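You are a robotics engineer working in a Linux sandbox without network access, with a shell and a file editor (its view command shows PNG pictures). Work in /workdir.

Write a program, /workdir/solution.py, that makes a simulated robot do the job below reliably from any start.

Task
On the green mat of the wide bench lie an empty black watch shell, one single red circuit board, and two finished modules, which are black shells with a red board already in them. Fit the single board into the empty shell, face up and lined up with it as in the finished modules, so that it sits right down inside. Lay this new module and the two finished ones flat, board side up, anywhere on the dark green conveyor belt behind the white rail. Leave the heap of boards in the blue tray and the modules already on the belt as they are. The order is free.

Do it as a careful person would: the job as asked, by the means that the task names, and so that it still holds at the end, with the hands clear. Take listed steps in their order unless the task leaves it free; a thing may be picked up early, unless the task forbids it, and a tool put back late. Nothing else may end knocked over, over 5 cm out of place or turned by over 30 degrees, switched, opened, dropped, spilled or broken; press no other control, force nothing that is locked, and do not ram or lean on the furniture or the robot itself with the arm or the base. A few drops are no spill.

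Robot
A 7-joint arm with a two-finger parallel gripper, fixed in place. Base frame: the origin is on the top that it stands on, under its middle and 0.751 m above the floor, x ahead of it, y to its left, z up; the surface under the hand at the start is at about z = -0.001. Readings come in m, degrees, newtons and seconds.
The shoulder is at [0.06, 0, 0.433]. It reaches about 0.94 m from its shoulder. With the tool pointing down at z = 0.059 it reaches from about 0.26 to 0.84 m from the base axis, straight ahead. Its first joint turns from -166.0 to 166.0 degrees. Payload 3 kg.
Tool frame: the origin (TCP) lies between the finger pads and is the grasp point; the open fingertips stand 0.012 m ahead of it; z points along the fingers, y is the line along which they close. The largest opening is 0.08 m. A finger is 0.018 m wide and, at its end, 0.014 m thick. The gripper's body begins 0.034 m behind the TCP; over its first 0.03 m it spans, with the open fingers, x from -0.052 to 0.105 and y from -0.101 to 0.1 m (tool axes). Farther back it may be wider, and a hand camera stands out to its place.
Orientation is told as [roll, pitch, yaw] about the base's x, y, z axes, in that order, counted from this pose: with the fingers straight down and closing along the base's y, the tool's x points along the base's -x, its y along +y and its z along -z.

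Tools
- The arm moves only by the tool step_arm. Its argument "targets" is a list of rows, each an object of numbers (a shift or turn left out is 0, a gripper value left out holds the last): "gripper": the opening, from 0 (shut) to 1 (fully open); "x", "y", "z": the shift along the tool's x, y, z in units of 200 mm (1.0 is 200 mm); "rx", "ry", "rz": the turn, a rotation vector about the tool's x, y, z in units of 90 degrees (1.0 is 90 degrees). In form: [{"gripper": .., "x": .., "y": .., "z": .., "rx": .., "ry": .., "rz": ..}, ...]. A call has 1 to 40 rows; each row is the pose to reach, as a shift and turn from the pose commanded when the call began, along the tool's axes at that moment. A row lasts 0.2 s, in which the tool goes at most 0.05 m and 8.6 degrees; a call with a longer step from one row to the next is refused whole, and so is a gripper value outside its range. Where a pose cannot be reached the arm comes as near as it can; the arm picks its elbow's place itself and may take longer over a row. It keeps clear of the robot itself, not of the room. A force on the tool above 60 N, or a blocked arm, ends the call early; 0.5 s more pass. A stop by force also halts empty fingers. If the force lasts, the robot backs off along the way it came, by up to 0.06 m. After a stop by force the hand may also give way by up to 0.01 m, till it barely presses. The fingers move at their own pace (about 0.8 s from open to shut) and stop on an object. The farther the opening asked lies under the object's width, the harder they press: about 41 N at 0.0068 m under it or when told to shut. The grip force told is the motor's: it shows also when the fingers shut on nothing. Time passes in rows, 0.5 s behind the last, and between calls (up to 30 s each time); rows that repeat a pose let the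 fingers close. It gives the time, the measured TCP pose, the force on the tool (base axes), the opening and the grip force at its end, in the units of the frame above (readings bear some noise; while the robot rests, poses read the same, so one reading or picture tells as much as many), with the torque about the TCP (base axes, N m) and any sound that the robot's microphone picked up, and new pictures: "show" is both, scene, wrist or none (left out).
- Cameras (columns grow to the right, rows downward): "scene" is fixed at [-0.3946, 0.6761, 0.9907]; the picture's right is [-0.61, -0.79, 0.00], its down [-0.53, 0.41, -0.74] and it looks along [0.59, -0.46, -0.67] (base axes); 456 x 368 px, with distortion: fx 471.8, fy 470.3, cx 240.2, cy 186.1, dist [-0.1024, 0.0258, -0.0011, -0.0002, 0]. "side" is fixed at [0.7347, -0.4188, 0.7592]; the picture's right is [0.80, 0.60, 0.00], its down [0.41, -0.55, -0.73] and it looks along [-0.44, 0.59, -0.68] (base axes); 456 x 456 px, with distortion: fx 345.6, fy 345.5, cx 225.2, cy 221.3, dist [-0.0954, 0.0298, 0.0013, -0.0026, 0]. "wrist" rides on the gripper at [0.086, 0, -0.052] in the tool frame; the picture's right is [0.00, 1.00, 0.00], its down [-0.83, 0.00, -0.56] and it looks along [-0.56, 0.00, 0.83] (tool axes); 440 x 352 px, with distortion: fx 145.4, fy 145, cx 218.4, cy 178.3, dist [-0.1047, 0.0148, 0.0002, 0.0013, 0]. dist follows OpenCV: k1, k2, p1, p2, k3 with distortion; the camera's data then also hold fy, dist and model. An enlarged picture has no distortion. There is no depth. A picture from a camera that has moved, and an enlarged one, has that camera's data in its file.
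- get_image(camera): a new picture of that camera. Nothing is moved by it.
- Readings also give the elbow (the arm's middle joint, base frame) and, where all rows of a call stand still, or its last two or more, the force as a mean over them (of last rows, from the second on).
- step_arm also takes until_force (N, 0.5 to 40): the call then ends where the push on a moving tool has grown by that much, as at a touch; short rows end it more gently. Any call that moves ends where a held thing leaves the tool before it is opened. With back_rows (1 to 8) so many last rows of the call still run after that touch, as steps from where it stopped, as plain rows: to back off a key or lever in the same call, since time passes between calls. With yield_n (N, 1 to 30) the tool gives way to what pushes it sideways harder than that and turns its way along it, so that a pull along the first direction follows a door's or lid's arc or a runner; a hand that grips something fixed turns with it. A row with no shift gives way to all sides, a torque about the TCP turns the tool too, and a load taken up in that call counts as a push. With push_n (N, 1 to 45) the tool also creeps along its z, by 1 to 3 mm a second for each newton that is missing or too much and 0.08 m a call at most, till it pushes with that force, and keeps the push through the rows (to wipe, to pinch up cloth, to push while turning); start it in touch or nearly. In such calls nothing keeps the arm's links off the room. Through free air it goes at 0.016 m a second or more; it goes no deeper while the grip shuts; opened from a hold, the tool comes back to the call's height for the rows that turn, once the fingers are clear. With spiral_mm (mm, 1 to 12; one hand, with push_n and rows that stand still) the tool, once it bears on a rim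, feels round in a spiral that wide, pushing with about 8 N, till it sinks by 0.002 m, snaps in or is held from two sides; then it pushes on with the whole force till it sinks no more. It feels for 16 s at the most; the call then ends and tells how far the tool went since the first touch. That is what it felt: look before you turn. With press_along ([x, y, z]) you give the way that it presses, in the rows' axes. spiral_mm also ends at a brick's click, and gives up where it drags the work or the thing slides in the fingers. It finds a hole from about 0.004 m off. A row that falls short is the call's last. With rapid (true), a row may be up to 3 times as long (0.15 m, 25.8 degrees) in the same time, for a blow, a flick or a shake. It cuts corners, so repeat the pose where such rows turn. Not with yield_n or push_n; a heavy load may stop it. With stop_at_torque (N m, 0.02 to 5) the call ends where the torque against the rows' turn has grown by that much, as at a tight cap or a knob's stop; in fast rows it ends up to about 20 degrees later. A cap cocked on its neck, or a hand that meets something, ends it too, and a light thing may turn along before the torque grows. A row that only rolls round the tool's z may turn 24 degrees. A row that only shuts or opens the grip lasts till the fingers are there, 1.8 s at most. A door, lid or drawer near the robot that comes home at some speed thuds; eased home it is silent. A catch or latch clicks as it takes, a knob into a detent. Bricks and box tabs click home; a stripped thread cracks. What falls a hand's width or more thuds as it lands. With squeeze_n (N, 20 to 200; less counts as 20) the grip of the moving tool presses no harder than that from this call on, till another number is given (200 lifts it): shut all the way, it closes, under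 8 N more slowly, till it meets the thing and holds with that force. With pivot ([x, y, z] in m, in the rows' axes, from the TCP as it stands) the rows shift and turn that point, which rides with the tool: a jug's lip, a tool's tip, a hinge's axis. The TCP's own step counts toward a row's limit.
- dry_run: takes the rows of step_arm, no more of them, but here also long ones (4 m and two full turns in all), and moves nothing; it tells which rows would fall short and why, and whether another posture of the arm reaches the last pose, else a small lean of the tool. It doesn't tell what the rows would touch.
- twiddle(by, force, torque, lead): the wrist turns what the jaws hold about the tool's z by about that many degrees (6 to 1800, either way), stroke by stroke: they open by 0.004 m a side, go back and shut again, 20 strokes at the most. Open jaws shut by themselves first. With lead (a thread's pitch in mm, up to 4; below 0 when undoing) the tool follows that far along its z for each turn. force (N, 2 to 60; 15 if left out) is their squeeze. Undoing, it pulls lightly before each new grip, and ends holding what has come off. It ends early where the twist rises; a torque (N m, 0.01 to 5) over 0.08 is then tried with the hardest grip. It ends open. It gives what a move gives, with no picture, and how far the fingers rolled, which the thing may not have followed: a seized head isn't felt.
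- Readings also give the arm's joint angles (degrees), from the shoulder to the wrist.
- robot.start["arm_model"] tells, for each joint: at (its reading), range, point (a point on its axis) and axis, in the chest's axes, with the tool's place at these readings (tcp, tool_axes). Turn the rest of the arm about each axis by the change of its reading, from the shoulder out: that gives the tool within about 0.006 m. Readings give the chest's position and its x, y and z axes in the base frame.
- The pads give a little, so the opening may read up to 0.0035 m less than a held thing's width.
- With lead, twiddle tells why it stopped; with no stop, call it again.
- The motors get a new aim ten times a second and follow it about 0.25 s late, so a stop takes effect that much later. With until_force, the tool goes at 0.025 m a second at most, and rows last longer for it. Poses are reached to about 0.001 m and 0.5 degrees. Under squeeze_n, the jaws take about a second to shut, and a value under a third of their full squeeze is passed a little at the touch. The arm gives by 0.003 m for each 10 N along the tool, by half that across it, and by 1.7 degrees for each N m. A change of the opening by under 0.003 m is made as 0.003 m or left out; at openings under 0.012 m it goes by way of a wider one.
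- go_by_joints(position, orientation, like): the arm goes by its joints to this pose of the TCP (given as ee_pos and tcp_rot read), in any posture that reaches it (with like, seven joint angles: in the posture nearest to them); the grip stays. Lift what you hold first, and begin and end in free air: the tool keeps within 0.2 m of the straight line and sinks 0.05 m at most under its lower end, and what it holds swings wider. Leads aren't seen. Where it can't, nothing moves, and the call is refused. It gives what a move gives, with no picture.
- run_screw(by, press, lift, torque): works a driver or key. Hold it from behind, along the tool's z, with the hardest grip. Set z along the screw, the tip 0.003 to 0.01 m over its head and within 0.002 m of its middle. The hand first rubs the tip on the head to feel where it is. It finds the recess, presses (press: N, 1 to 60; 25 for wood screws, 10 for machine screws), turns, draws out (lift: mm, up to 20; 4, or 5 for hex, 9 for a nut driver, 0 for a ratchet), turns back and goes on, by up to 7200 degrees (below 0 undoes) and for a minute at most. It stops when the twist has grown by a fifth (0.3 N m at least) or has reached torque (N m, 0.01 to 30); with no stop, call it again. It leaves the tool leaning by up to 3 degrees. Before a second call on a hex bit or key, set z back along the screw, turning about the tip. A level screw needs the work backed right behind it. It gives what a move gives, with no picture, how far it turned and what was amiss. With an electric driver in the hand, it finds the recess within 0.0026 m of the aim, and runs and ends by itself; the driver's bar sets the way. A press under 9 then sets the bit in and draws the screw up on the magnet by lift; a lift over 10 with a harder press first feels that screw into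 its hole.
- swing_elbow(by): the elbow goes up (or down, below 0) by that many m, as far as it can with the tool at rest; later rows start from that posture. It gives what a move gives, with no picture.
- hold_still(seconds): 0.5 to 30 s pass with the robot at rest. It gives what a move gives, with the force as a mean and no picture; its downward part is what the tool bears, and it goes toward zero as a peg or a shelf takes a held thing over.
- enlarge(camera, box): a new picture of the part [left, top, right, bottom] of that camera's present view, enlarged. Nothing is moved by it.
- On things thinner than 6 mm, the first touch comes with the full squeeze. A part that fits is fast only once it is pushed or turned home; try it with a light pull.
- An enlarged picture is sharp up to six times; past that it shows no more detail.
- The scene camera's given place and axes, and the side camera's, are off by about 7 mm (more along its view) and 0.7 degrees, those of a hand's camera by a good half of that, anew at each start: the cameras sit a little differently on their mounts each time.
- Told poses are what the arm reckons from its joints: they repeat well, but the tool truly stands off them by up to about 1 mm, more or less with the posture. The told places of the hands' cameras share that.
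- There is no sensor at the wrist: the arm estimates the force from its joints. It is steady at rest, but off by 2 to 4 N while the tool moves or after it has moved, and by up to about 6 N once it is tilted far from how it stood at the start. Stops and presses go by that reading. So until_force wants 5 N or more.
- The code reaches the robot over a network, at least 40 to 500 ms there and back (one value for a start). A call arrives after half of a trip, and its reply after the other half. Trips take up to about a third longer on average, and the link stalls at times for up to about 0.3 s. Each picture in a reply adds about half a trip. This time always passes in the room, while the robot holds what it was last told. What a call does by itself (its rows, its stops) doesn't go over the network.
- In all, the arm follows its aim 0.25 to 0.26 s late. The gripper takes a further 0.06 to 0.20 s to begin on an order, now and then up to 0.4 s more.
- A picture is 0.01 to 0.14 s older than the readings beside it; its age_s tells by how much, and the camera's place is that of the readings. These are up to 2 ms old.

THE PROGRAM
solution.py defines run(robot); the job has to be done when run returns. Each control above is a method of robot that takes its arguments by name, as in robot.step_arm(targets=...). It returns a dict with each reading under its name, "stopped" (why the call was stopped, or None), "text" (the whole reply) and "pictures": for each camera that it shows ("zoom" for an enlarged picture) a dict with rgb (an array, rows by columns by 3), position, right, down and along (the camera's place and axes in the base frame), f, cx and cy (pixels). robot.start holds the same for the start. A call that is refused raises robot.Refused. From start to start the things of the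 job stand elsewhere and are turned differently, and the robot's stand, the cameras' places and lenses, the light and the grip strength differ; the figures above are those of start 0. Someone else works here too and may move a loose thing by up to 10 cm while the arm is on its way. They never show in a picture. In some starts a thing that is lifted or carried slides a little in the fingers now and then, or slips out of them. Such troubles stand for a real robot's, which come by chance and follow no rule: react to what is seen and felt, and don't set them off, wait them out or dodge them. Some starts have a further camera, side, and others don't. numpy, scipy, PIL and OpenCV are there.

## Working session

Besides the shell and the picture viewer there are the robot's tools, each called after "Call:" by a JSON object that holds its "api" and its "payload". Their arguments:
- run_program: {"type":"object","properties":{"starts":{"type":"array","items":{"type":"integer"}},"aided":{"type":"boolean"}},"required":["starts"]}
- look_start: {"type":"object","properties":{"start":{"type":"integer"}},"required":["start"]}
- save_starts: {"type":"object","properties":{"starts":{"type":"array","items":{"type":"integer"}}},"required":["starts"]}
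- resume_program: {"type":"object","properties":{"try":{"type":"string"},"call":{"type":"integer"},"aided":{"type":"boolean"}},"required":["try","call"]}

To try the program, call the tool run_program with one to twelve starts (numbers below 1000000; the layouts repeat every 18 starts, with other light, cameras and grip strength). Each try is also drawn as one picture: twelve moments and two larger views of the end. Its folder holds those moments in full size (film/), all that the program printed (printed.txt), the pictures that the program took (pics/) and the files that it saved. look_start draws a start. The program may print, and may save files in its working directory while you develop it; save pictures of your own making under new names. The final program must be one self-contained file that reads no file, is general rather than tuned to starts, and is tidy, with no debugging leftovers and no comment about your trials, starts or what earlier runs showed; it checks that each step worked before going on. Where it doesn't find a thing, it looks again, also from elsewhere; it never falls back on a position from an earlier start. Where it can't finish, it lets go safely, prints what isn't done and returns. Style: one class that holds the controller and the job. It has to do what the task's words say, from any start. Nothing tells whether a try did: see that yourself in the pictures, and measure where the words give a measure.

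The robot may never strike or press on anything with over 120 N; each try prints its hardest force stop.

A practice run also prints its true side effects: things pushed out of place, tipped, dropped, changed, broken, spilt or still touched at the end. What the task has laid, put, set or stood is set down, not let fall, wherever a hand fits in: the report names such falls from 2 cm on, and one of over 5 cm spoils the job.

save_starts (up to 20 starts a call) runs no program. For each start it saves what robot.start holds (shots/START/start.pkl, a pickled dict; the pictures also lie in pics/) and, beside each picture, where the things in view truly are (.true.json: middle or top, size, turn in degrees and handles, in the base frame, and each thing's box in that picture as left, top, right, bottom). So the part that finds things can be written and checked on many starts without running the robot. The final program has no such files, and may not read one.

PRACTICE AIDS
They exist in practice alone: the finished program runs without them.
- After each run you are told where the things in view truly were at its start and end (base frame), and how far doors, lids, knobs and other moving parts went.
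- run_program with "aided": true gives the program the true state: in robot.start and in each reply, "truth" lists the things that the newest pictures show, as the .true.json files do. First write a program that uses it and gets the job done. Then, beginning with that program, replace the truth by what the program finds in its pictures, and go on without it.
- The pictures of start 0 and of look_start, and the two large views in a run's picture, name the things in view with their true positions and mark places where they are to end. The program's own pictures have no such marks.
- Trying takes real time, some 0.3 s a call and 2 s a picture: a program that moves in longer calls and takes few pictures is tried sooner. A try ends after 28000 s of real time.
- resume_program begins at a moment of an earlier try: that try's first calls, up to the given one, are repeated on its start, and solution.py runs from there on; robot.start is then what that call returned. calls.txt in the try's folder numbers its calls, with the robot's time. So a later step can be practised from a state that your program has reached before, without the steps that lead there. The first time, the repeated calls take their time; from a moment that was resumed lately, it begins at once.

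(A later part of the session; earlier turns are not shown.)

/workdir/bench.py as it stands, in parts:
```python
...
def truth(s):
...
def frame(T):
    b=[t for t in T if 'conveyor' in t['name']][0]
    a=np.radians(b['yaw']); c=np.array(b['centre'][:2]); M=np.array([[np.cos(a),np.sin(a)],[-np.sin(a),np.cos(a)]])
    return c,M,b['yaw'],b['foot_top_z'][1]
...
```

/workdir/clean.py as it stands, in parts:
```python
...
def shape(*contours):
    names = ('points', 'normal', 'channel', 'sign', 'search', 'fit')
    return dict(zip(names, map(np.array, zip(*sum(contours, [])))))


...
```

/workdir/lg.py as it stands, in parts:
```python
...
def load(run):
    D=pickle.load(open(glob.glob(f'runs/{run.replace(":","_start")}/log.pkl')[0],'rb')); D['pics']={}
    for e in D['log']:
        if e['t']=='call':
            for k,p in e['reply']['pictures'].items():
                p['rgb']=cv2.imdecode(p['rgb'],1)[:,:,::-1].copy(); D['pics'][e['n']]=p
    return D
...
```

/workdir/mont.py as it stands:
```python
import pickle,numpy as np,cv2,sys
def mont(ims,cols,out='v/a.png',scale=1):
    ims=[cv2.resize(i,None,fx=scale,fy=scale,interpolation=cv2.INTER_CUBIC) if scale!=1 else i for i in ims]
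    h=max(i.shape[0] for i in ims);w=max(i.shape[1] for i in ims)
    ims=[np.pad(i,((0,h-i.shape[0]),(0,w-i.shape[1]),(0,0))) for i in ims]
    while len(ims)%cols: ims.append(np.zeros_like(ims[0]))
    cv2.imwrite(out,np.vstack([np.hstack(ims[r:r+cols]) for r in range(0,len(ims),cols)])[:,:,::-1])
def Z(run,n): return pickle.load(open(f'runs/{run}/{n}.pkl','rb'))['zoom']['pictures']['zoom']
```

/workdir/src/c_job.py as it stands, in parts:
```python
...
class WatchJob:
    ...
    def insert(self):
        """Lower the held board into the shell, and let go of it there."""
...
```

View /workdir/v/a.png

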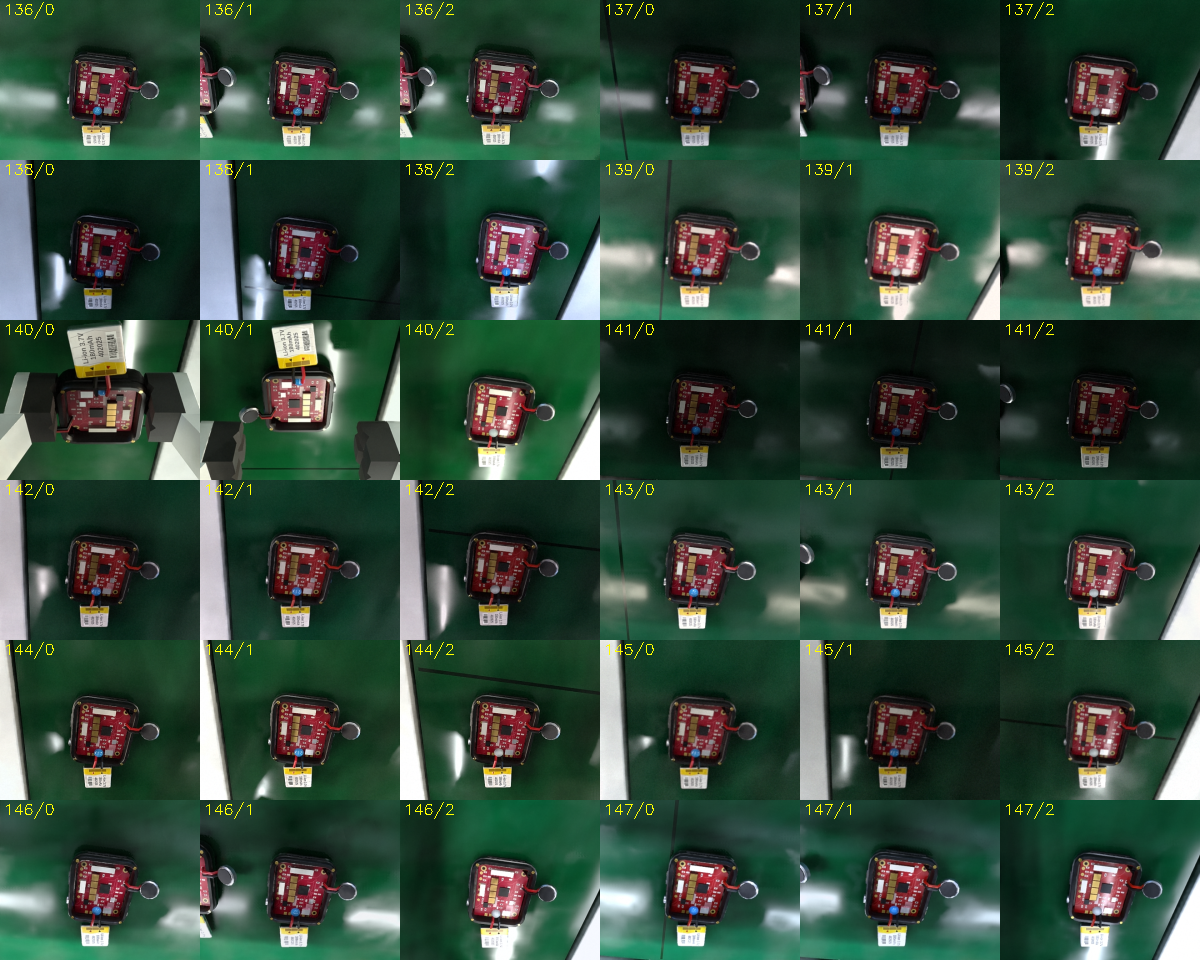

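```bash
cd /workdir && ls -l v/a.png && cat t_fin.py && python -m py_compile solution.py && echo ok && sed -n 1185,1230p solution.py
```

```text
-rw-r--r-- 1 agent agent 1674707 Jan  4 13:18 v/a.png
import sys,glob,json,re,cv2,numpy as np
from mont import mont
ims=[]
for d in sorted(glob.glob(f'runs/{sys.argv[1]}_*')):
    s=int(d.split('start')[1]); 
    from bench import truth,frame
    c,M,yaw,z=frame(truth(s%18))
    Z=[]
    for f in sorted(glob.glob(d+'/pics/*_zoom.json')):
        j=json.load(open(f)); p=np.array(j['position']); 
        ax=np.column_stack([j['right'],j['down'],j['along']]); im=cv2.imread(f[:-4]+'png')[:,:,::-1]
        ray=ax@[(im.shape[1]/2-j['cx'])/j['f'],(im.shape[0]/2-j['cy'])/j['f'],1]; g=p-ray*(p[2]-z-.005)/ray[2]; uv=M@(g[:2]-c)
        if p[2]<.15 and uv[1]>-.17:
            if Z and abs(Z[-1][0][0]-uv[0])<.035: Z[-1]=(uv,im)
            else: Z.append((uv,im))
    for k in range(3):
        im=cv2.resize(Z[k][1],(200,160),interpolation=cv2.INTER_AREA).copy() if k<len(Z) else np.zeros((160,200,3),np.uint8)
        cv2.putText(im,'%d/%d'%(s,k),(3,14),0,.5,(255,255,0),1); ims.append(im)
mont(ims,6)
ok

    def work(self, postponed):
        """Look at the mat and do all that can be done; the first so many parts come last."""
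        self.parts, laid = self.survey(), self.laid
        if not self.parts:
            return
        self.come_down()
        if not self.calibrated:
            self.feel_mat()
            parts = sorted(self.parts, key=lambda p: apart(p.pose, self.open_spot(p.pose))
                           + 0.03 * (p.kind != 'board'))
            self.calibrate(parts[postponed % len(parts)])
        parts = sorted((part for part in self.parts if part.kind != 'shell'),
                       key=lambda p: (p.kind != 'board', -self.depth(p.pose)))
        for part in np.roll(parts, -postponed):
            self.deliver(self.complete(self.visit(part)))
        if self.laid == laid:
            raise RuntimeError('a part is missing')

    def attempt(self, step, *arguments):
        """Do a step; tells whether it went through."""
        try:
            step(*arguments)
        except (RuntimeError, ValueError, self.robot.Refused) as trouble:
            print(f'Trouble: {trouble}.')
            return False
        return True

    def run(self):
        troubles = []                       # how many modules had been laid at each
        ready = self.attempt(self.balance_colours) and self.attempt(self.find_bench)
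        while ready and troubles.count(self.laid) < 8:
            if not self.attempt(self.work, troubles.count(self.laid) // 2):
                troubles.append(self.laid)
                self.let_go()
            elif not self.parts:
                break
        if not self.fitted:
            print('Not done: the loose board was not seen to sit right down in the shell.')
        if self.laid < MODULES or self.parts:
            print(f'Not done: {self.laid} of {MODULES} modules are laid on the belt, and '
                  f'{len(self.parts)} parts were last seen off it.')


def run(robot):
    WatchJob(robot).run()
```

```bash
cd /workdir && d=$(ls -d runs/046_*start140); echo $d; ls $d $d/film; cat $d/printed.txt; ls $d/pics/*_zoom.png | wc -l; cat > /tmp/t140.py <<'E'
import sys,glob,json,cv2,numpy as np
sys.path.insert(0,'/workdir')
from mont import mont
from bench import truth,frame
d=glob.glob('runs/046_*start140')[0]
c,M,yaw,z=frame(truth(140%18))
ims=[]
for f in sorted(glob.glob(d+'/pics/*_zoom.json')):
    j=json.load(open(f)); p=np.array(j['position'])
    ax=np.column_stack([j['right'],j['down'],j['along']]); im=cv2.imread(f[:-4]+'png')[:,:,::-1]
    ray=ax@[(im.shape[1]/2-j['cx'])/j['f'],(im.shape[0]/2-j['cy'])/j['f'],1]; g=p-ray*(p[2]-z-.005)/ray[2]; uv=M@(g[:2]-c)
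    if p[2]<.15 and uv[1]>-.17:
        im=cv2.resize(im,(240,192),interpolation=cv2.INTER_AREA).copy()
        cv2.putText(im,'%s %.3f %.3f'%(f.split('/')[-1][:3],g[0],g[1]),(3,14),0,.5,(255,255,0),1); ims.append(im)
print(len(ims))
while len(ims)%5: ims.append(np.zeros((192,240,3),np.uint8))
mont(ims,5)
E
python /tmp/t140.py; for x in runs/045_* runs/046_*; do echo "== $x"; cat $x/printed.txt; done
```

```text
runs/046_start140
runs/046_start140:
calls.txt
film
film.png
pics
printed.txt
solution.py

runs/046_start140/film:
00_0s.png
01_24s.png
02_55s.png
03_84s.png
04_110s.png
05_137s.png
06_164s.png
07_209s.png
08_261s.png
09_327s.png
10_407s.png
11_490s.png
Trouble: a part slipped out of the fingers.
Trouble: a part slipped out of the fingers.
Trouble: a part slipped out of the fingers.
Trouble: a part slipped out of the fingers.
Trouble: a part slipped out of the fingers.
75
9
== runs/045_start124
== runs/045_start125
== runs/045_start126
== runs/045_start127
== runs/045_start128
== runs/045_start129
Trouble: a part slipped out of the fingers.
== runs/045_start130
== runs/045_start131
== runs/045_start132
Trouble: a part slipped out of the fingers.
Trouble: a part slipped out of the fingers.
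== runs/045_start133
== runs/045_start134
Trouble: a part slipped out of the fingers.
== runs/045_start135
== runs/046_start136
== runs/046_start137
== runs/046_start138
Trouble: a part slipped out of the fingers.
Trouble: a part slipped out of the fingers.
== runs/046_start139
Trouble: a part slipped out of the fingers.
Trouble: a part slipped out of the fingers.
== runs/046_start140
Trouble: a part slipped out of the fingers.
Trouble: a part slipped out of the fingers.
Trouble: a part slipped out of the fingers.
Trouble: a part slipped out of the fingers.
Trouble: a part slipped out of the fingers.
== runs/046_start141
== runs/046_start142
== runs/046_start143
== runs/046_start144
== runs/046_start145
== runs/046_start146
== runs/046_start147
```

View /workdir/v/a.png

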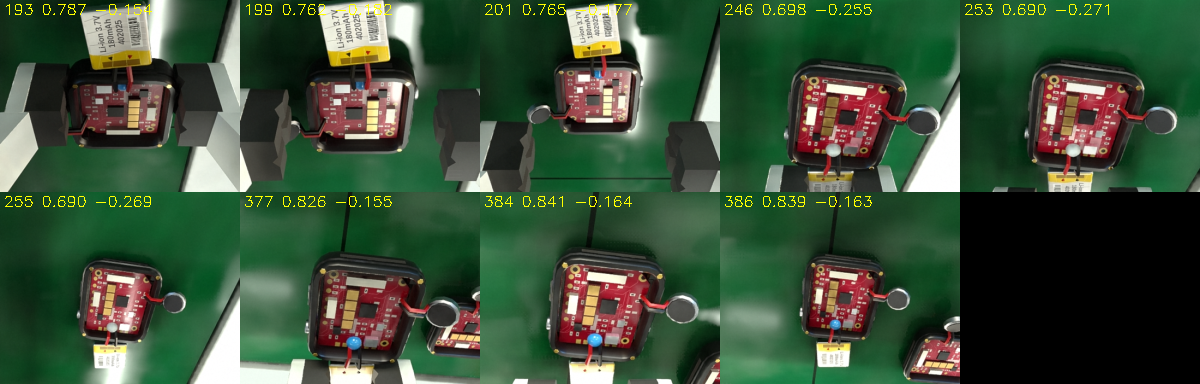

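View /workdir/runs/046_start140/film.png

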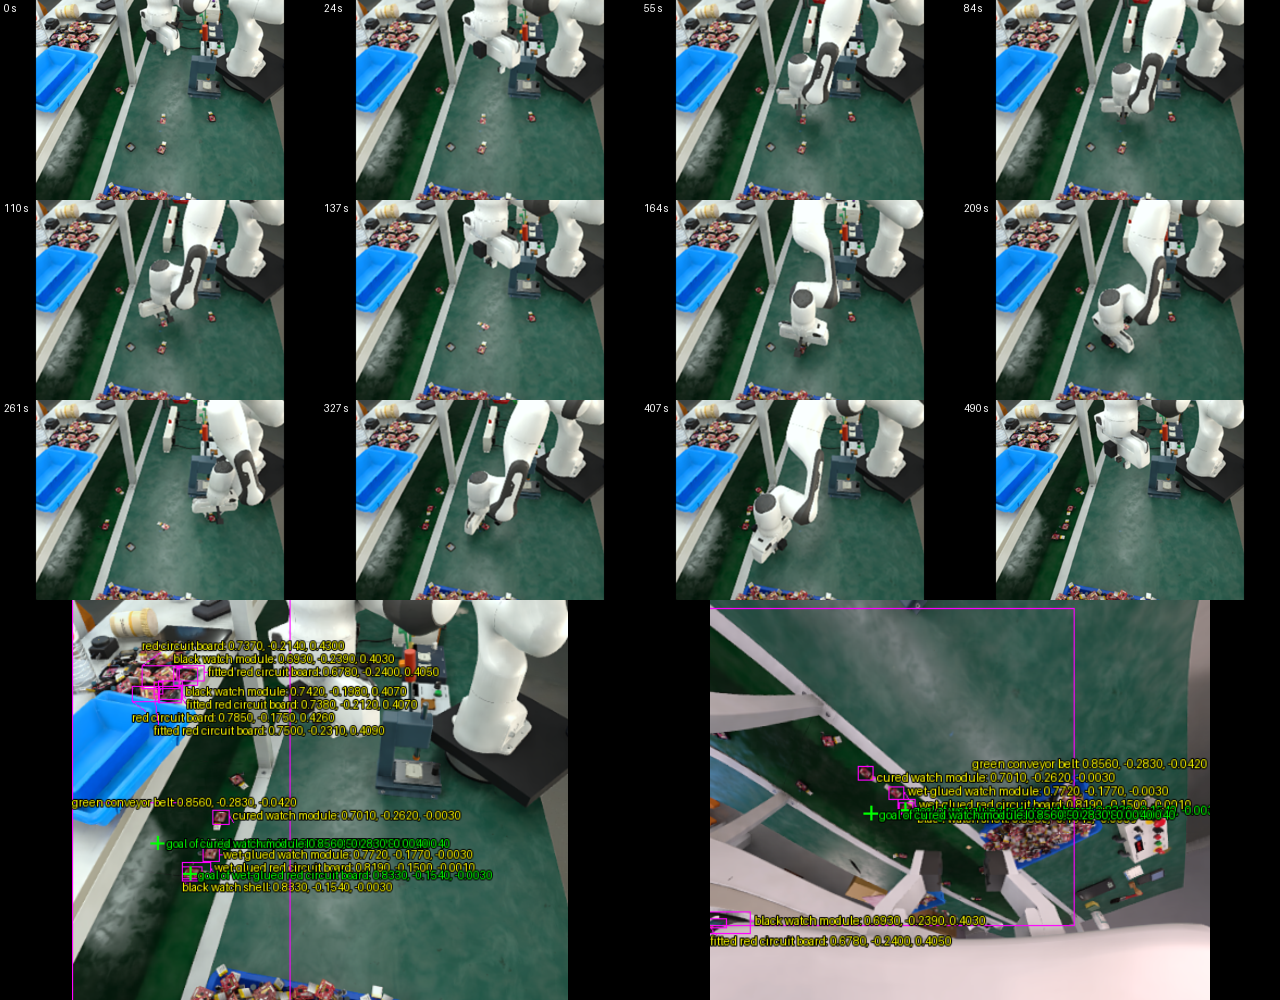

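```bash
cd /workdir && cmp solution.py runs/046_start140/solution.py && cmp solution.py runs/045_start124/solution.py && echo "tested file = final file"
```

```text
tested file = final file
```

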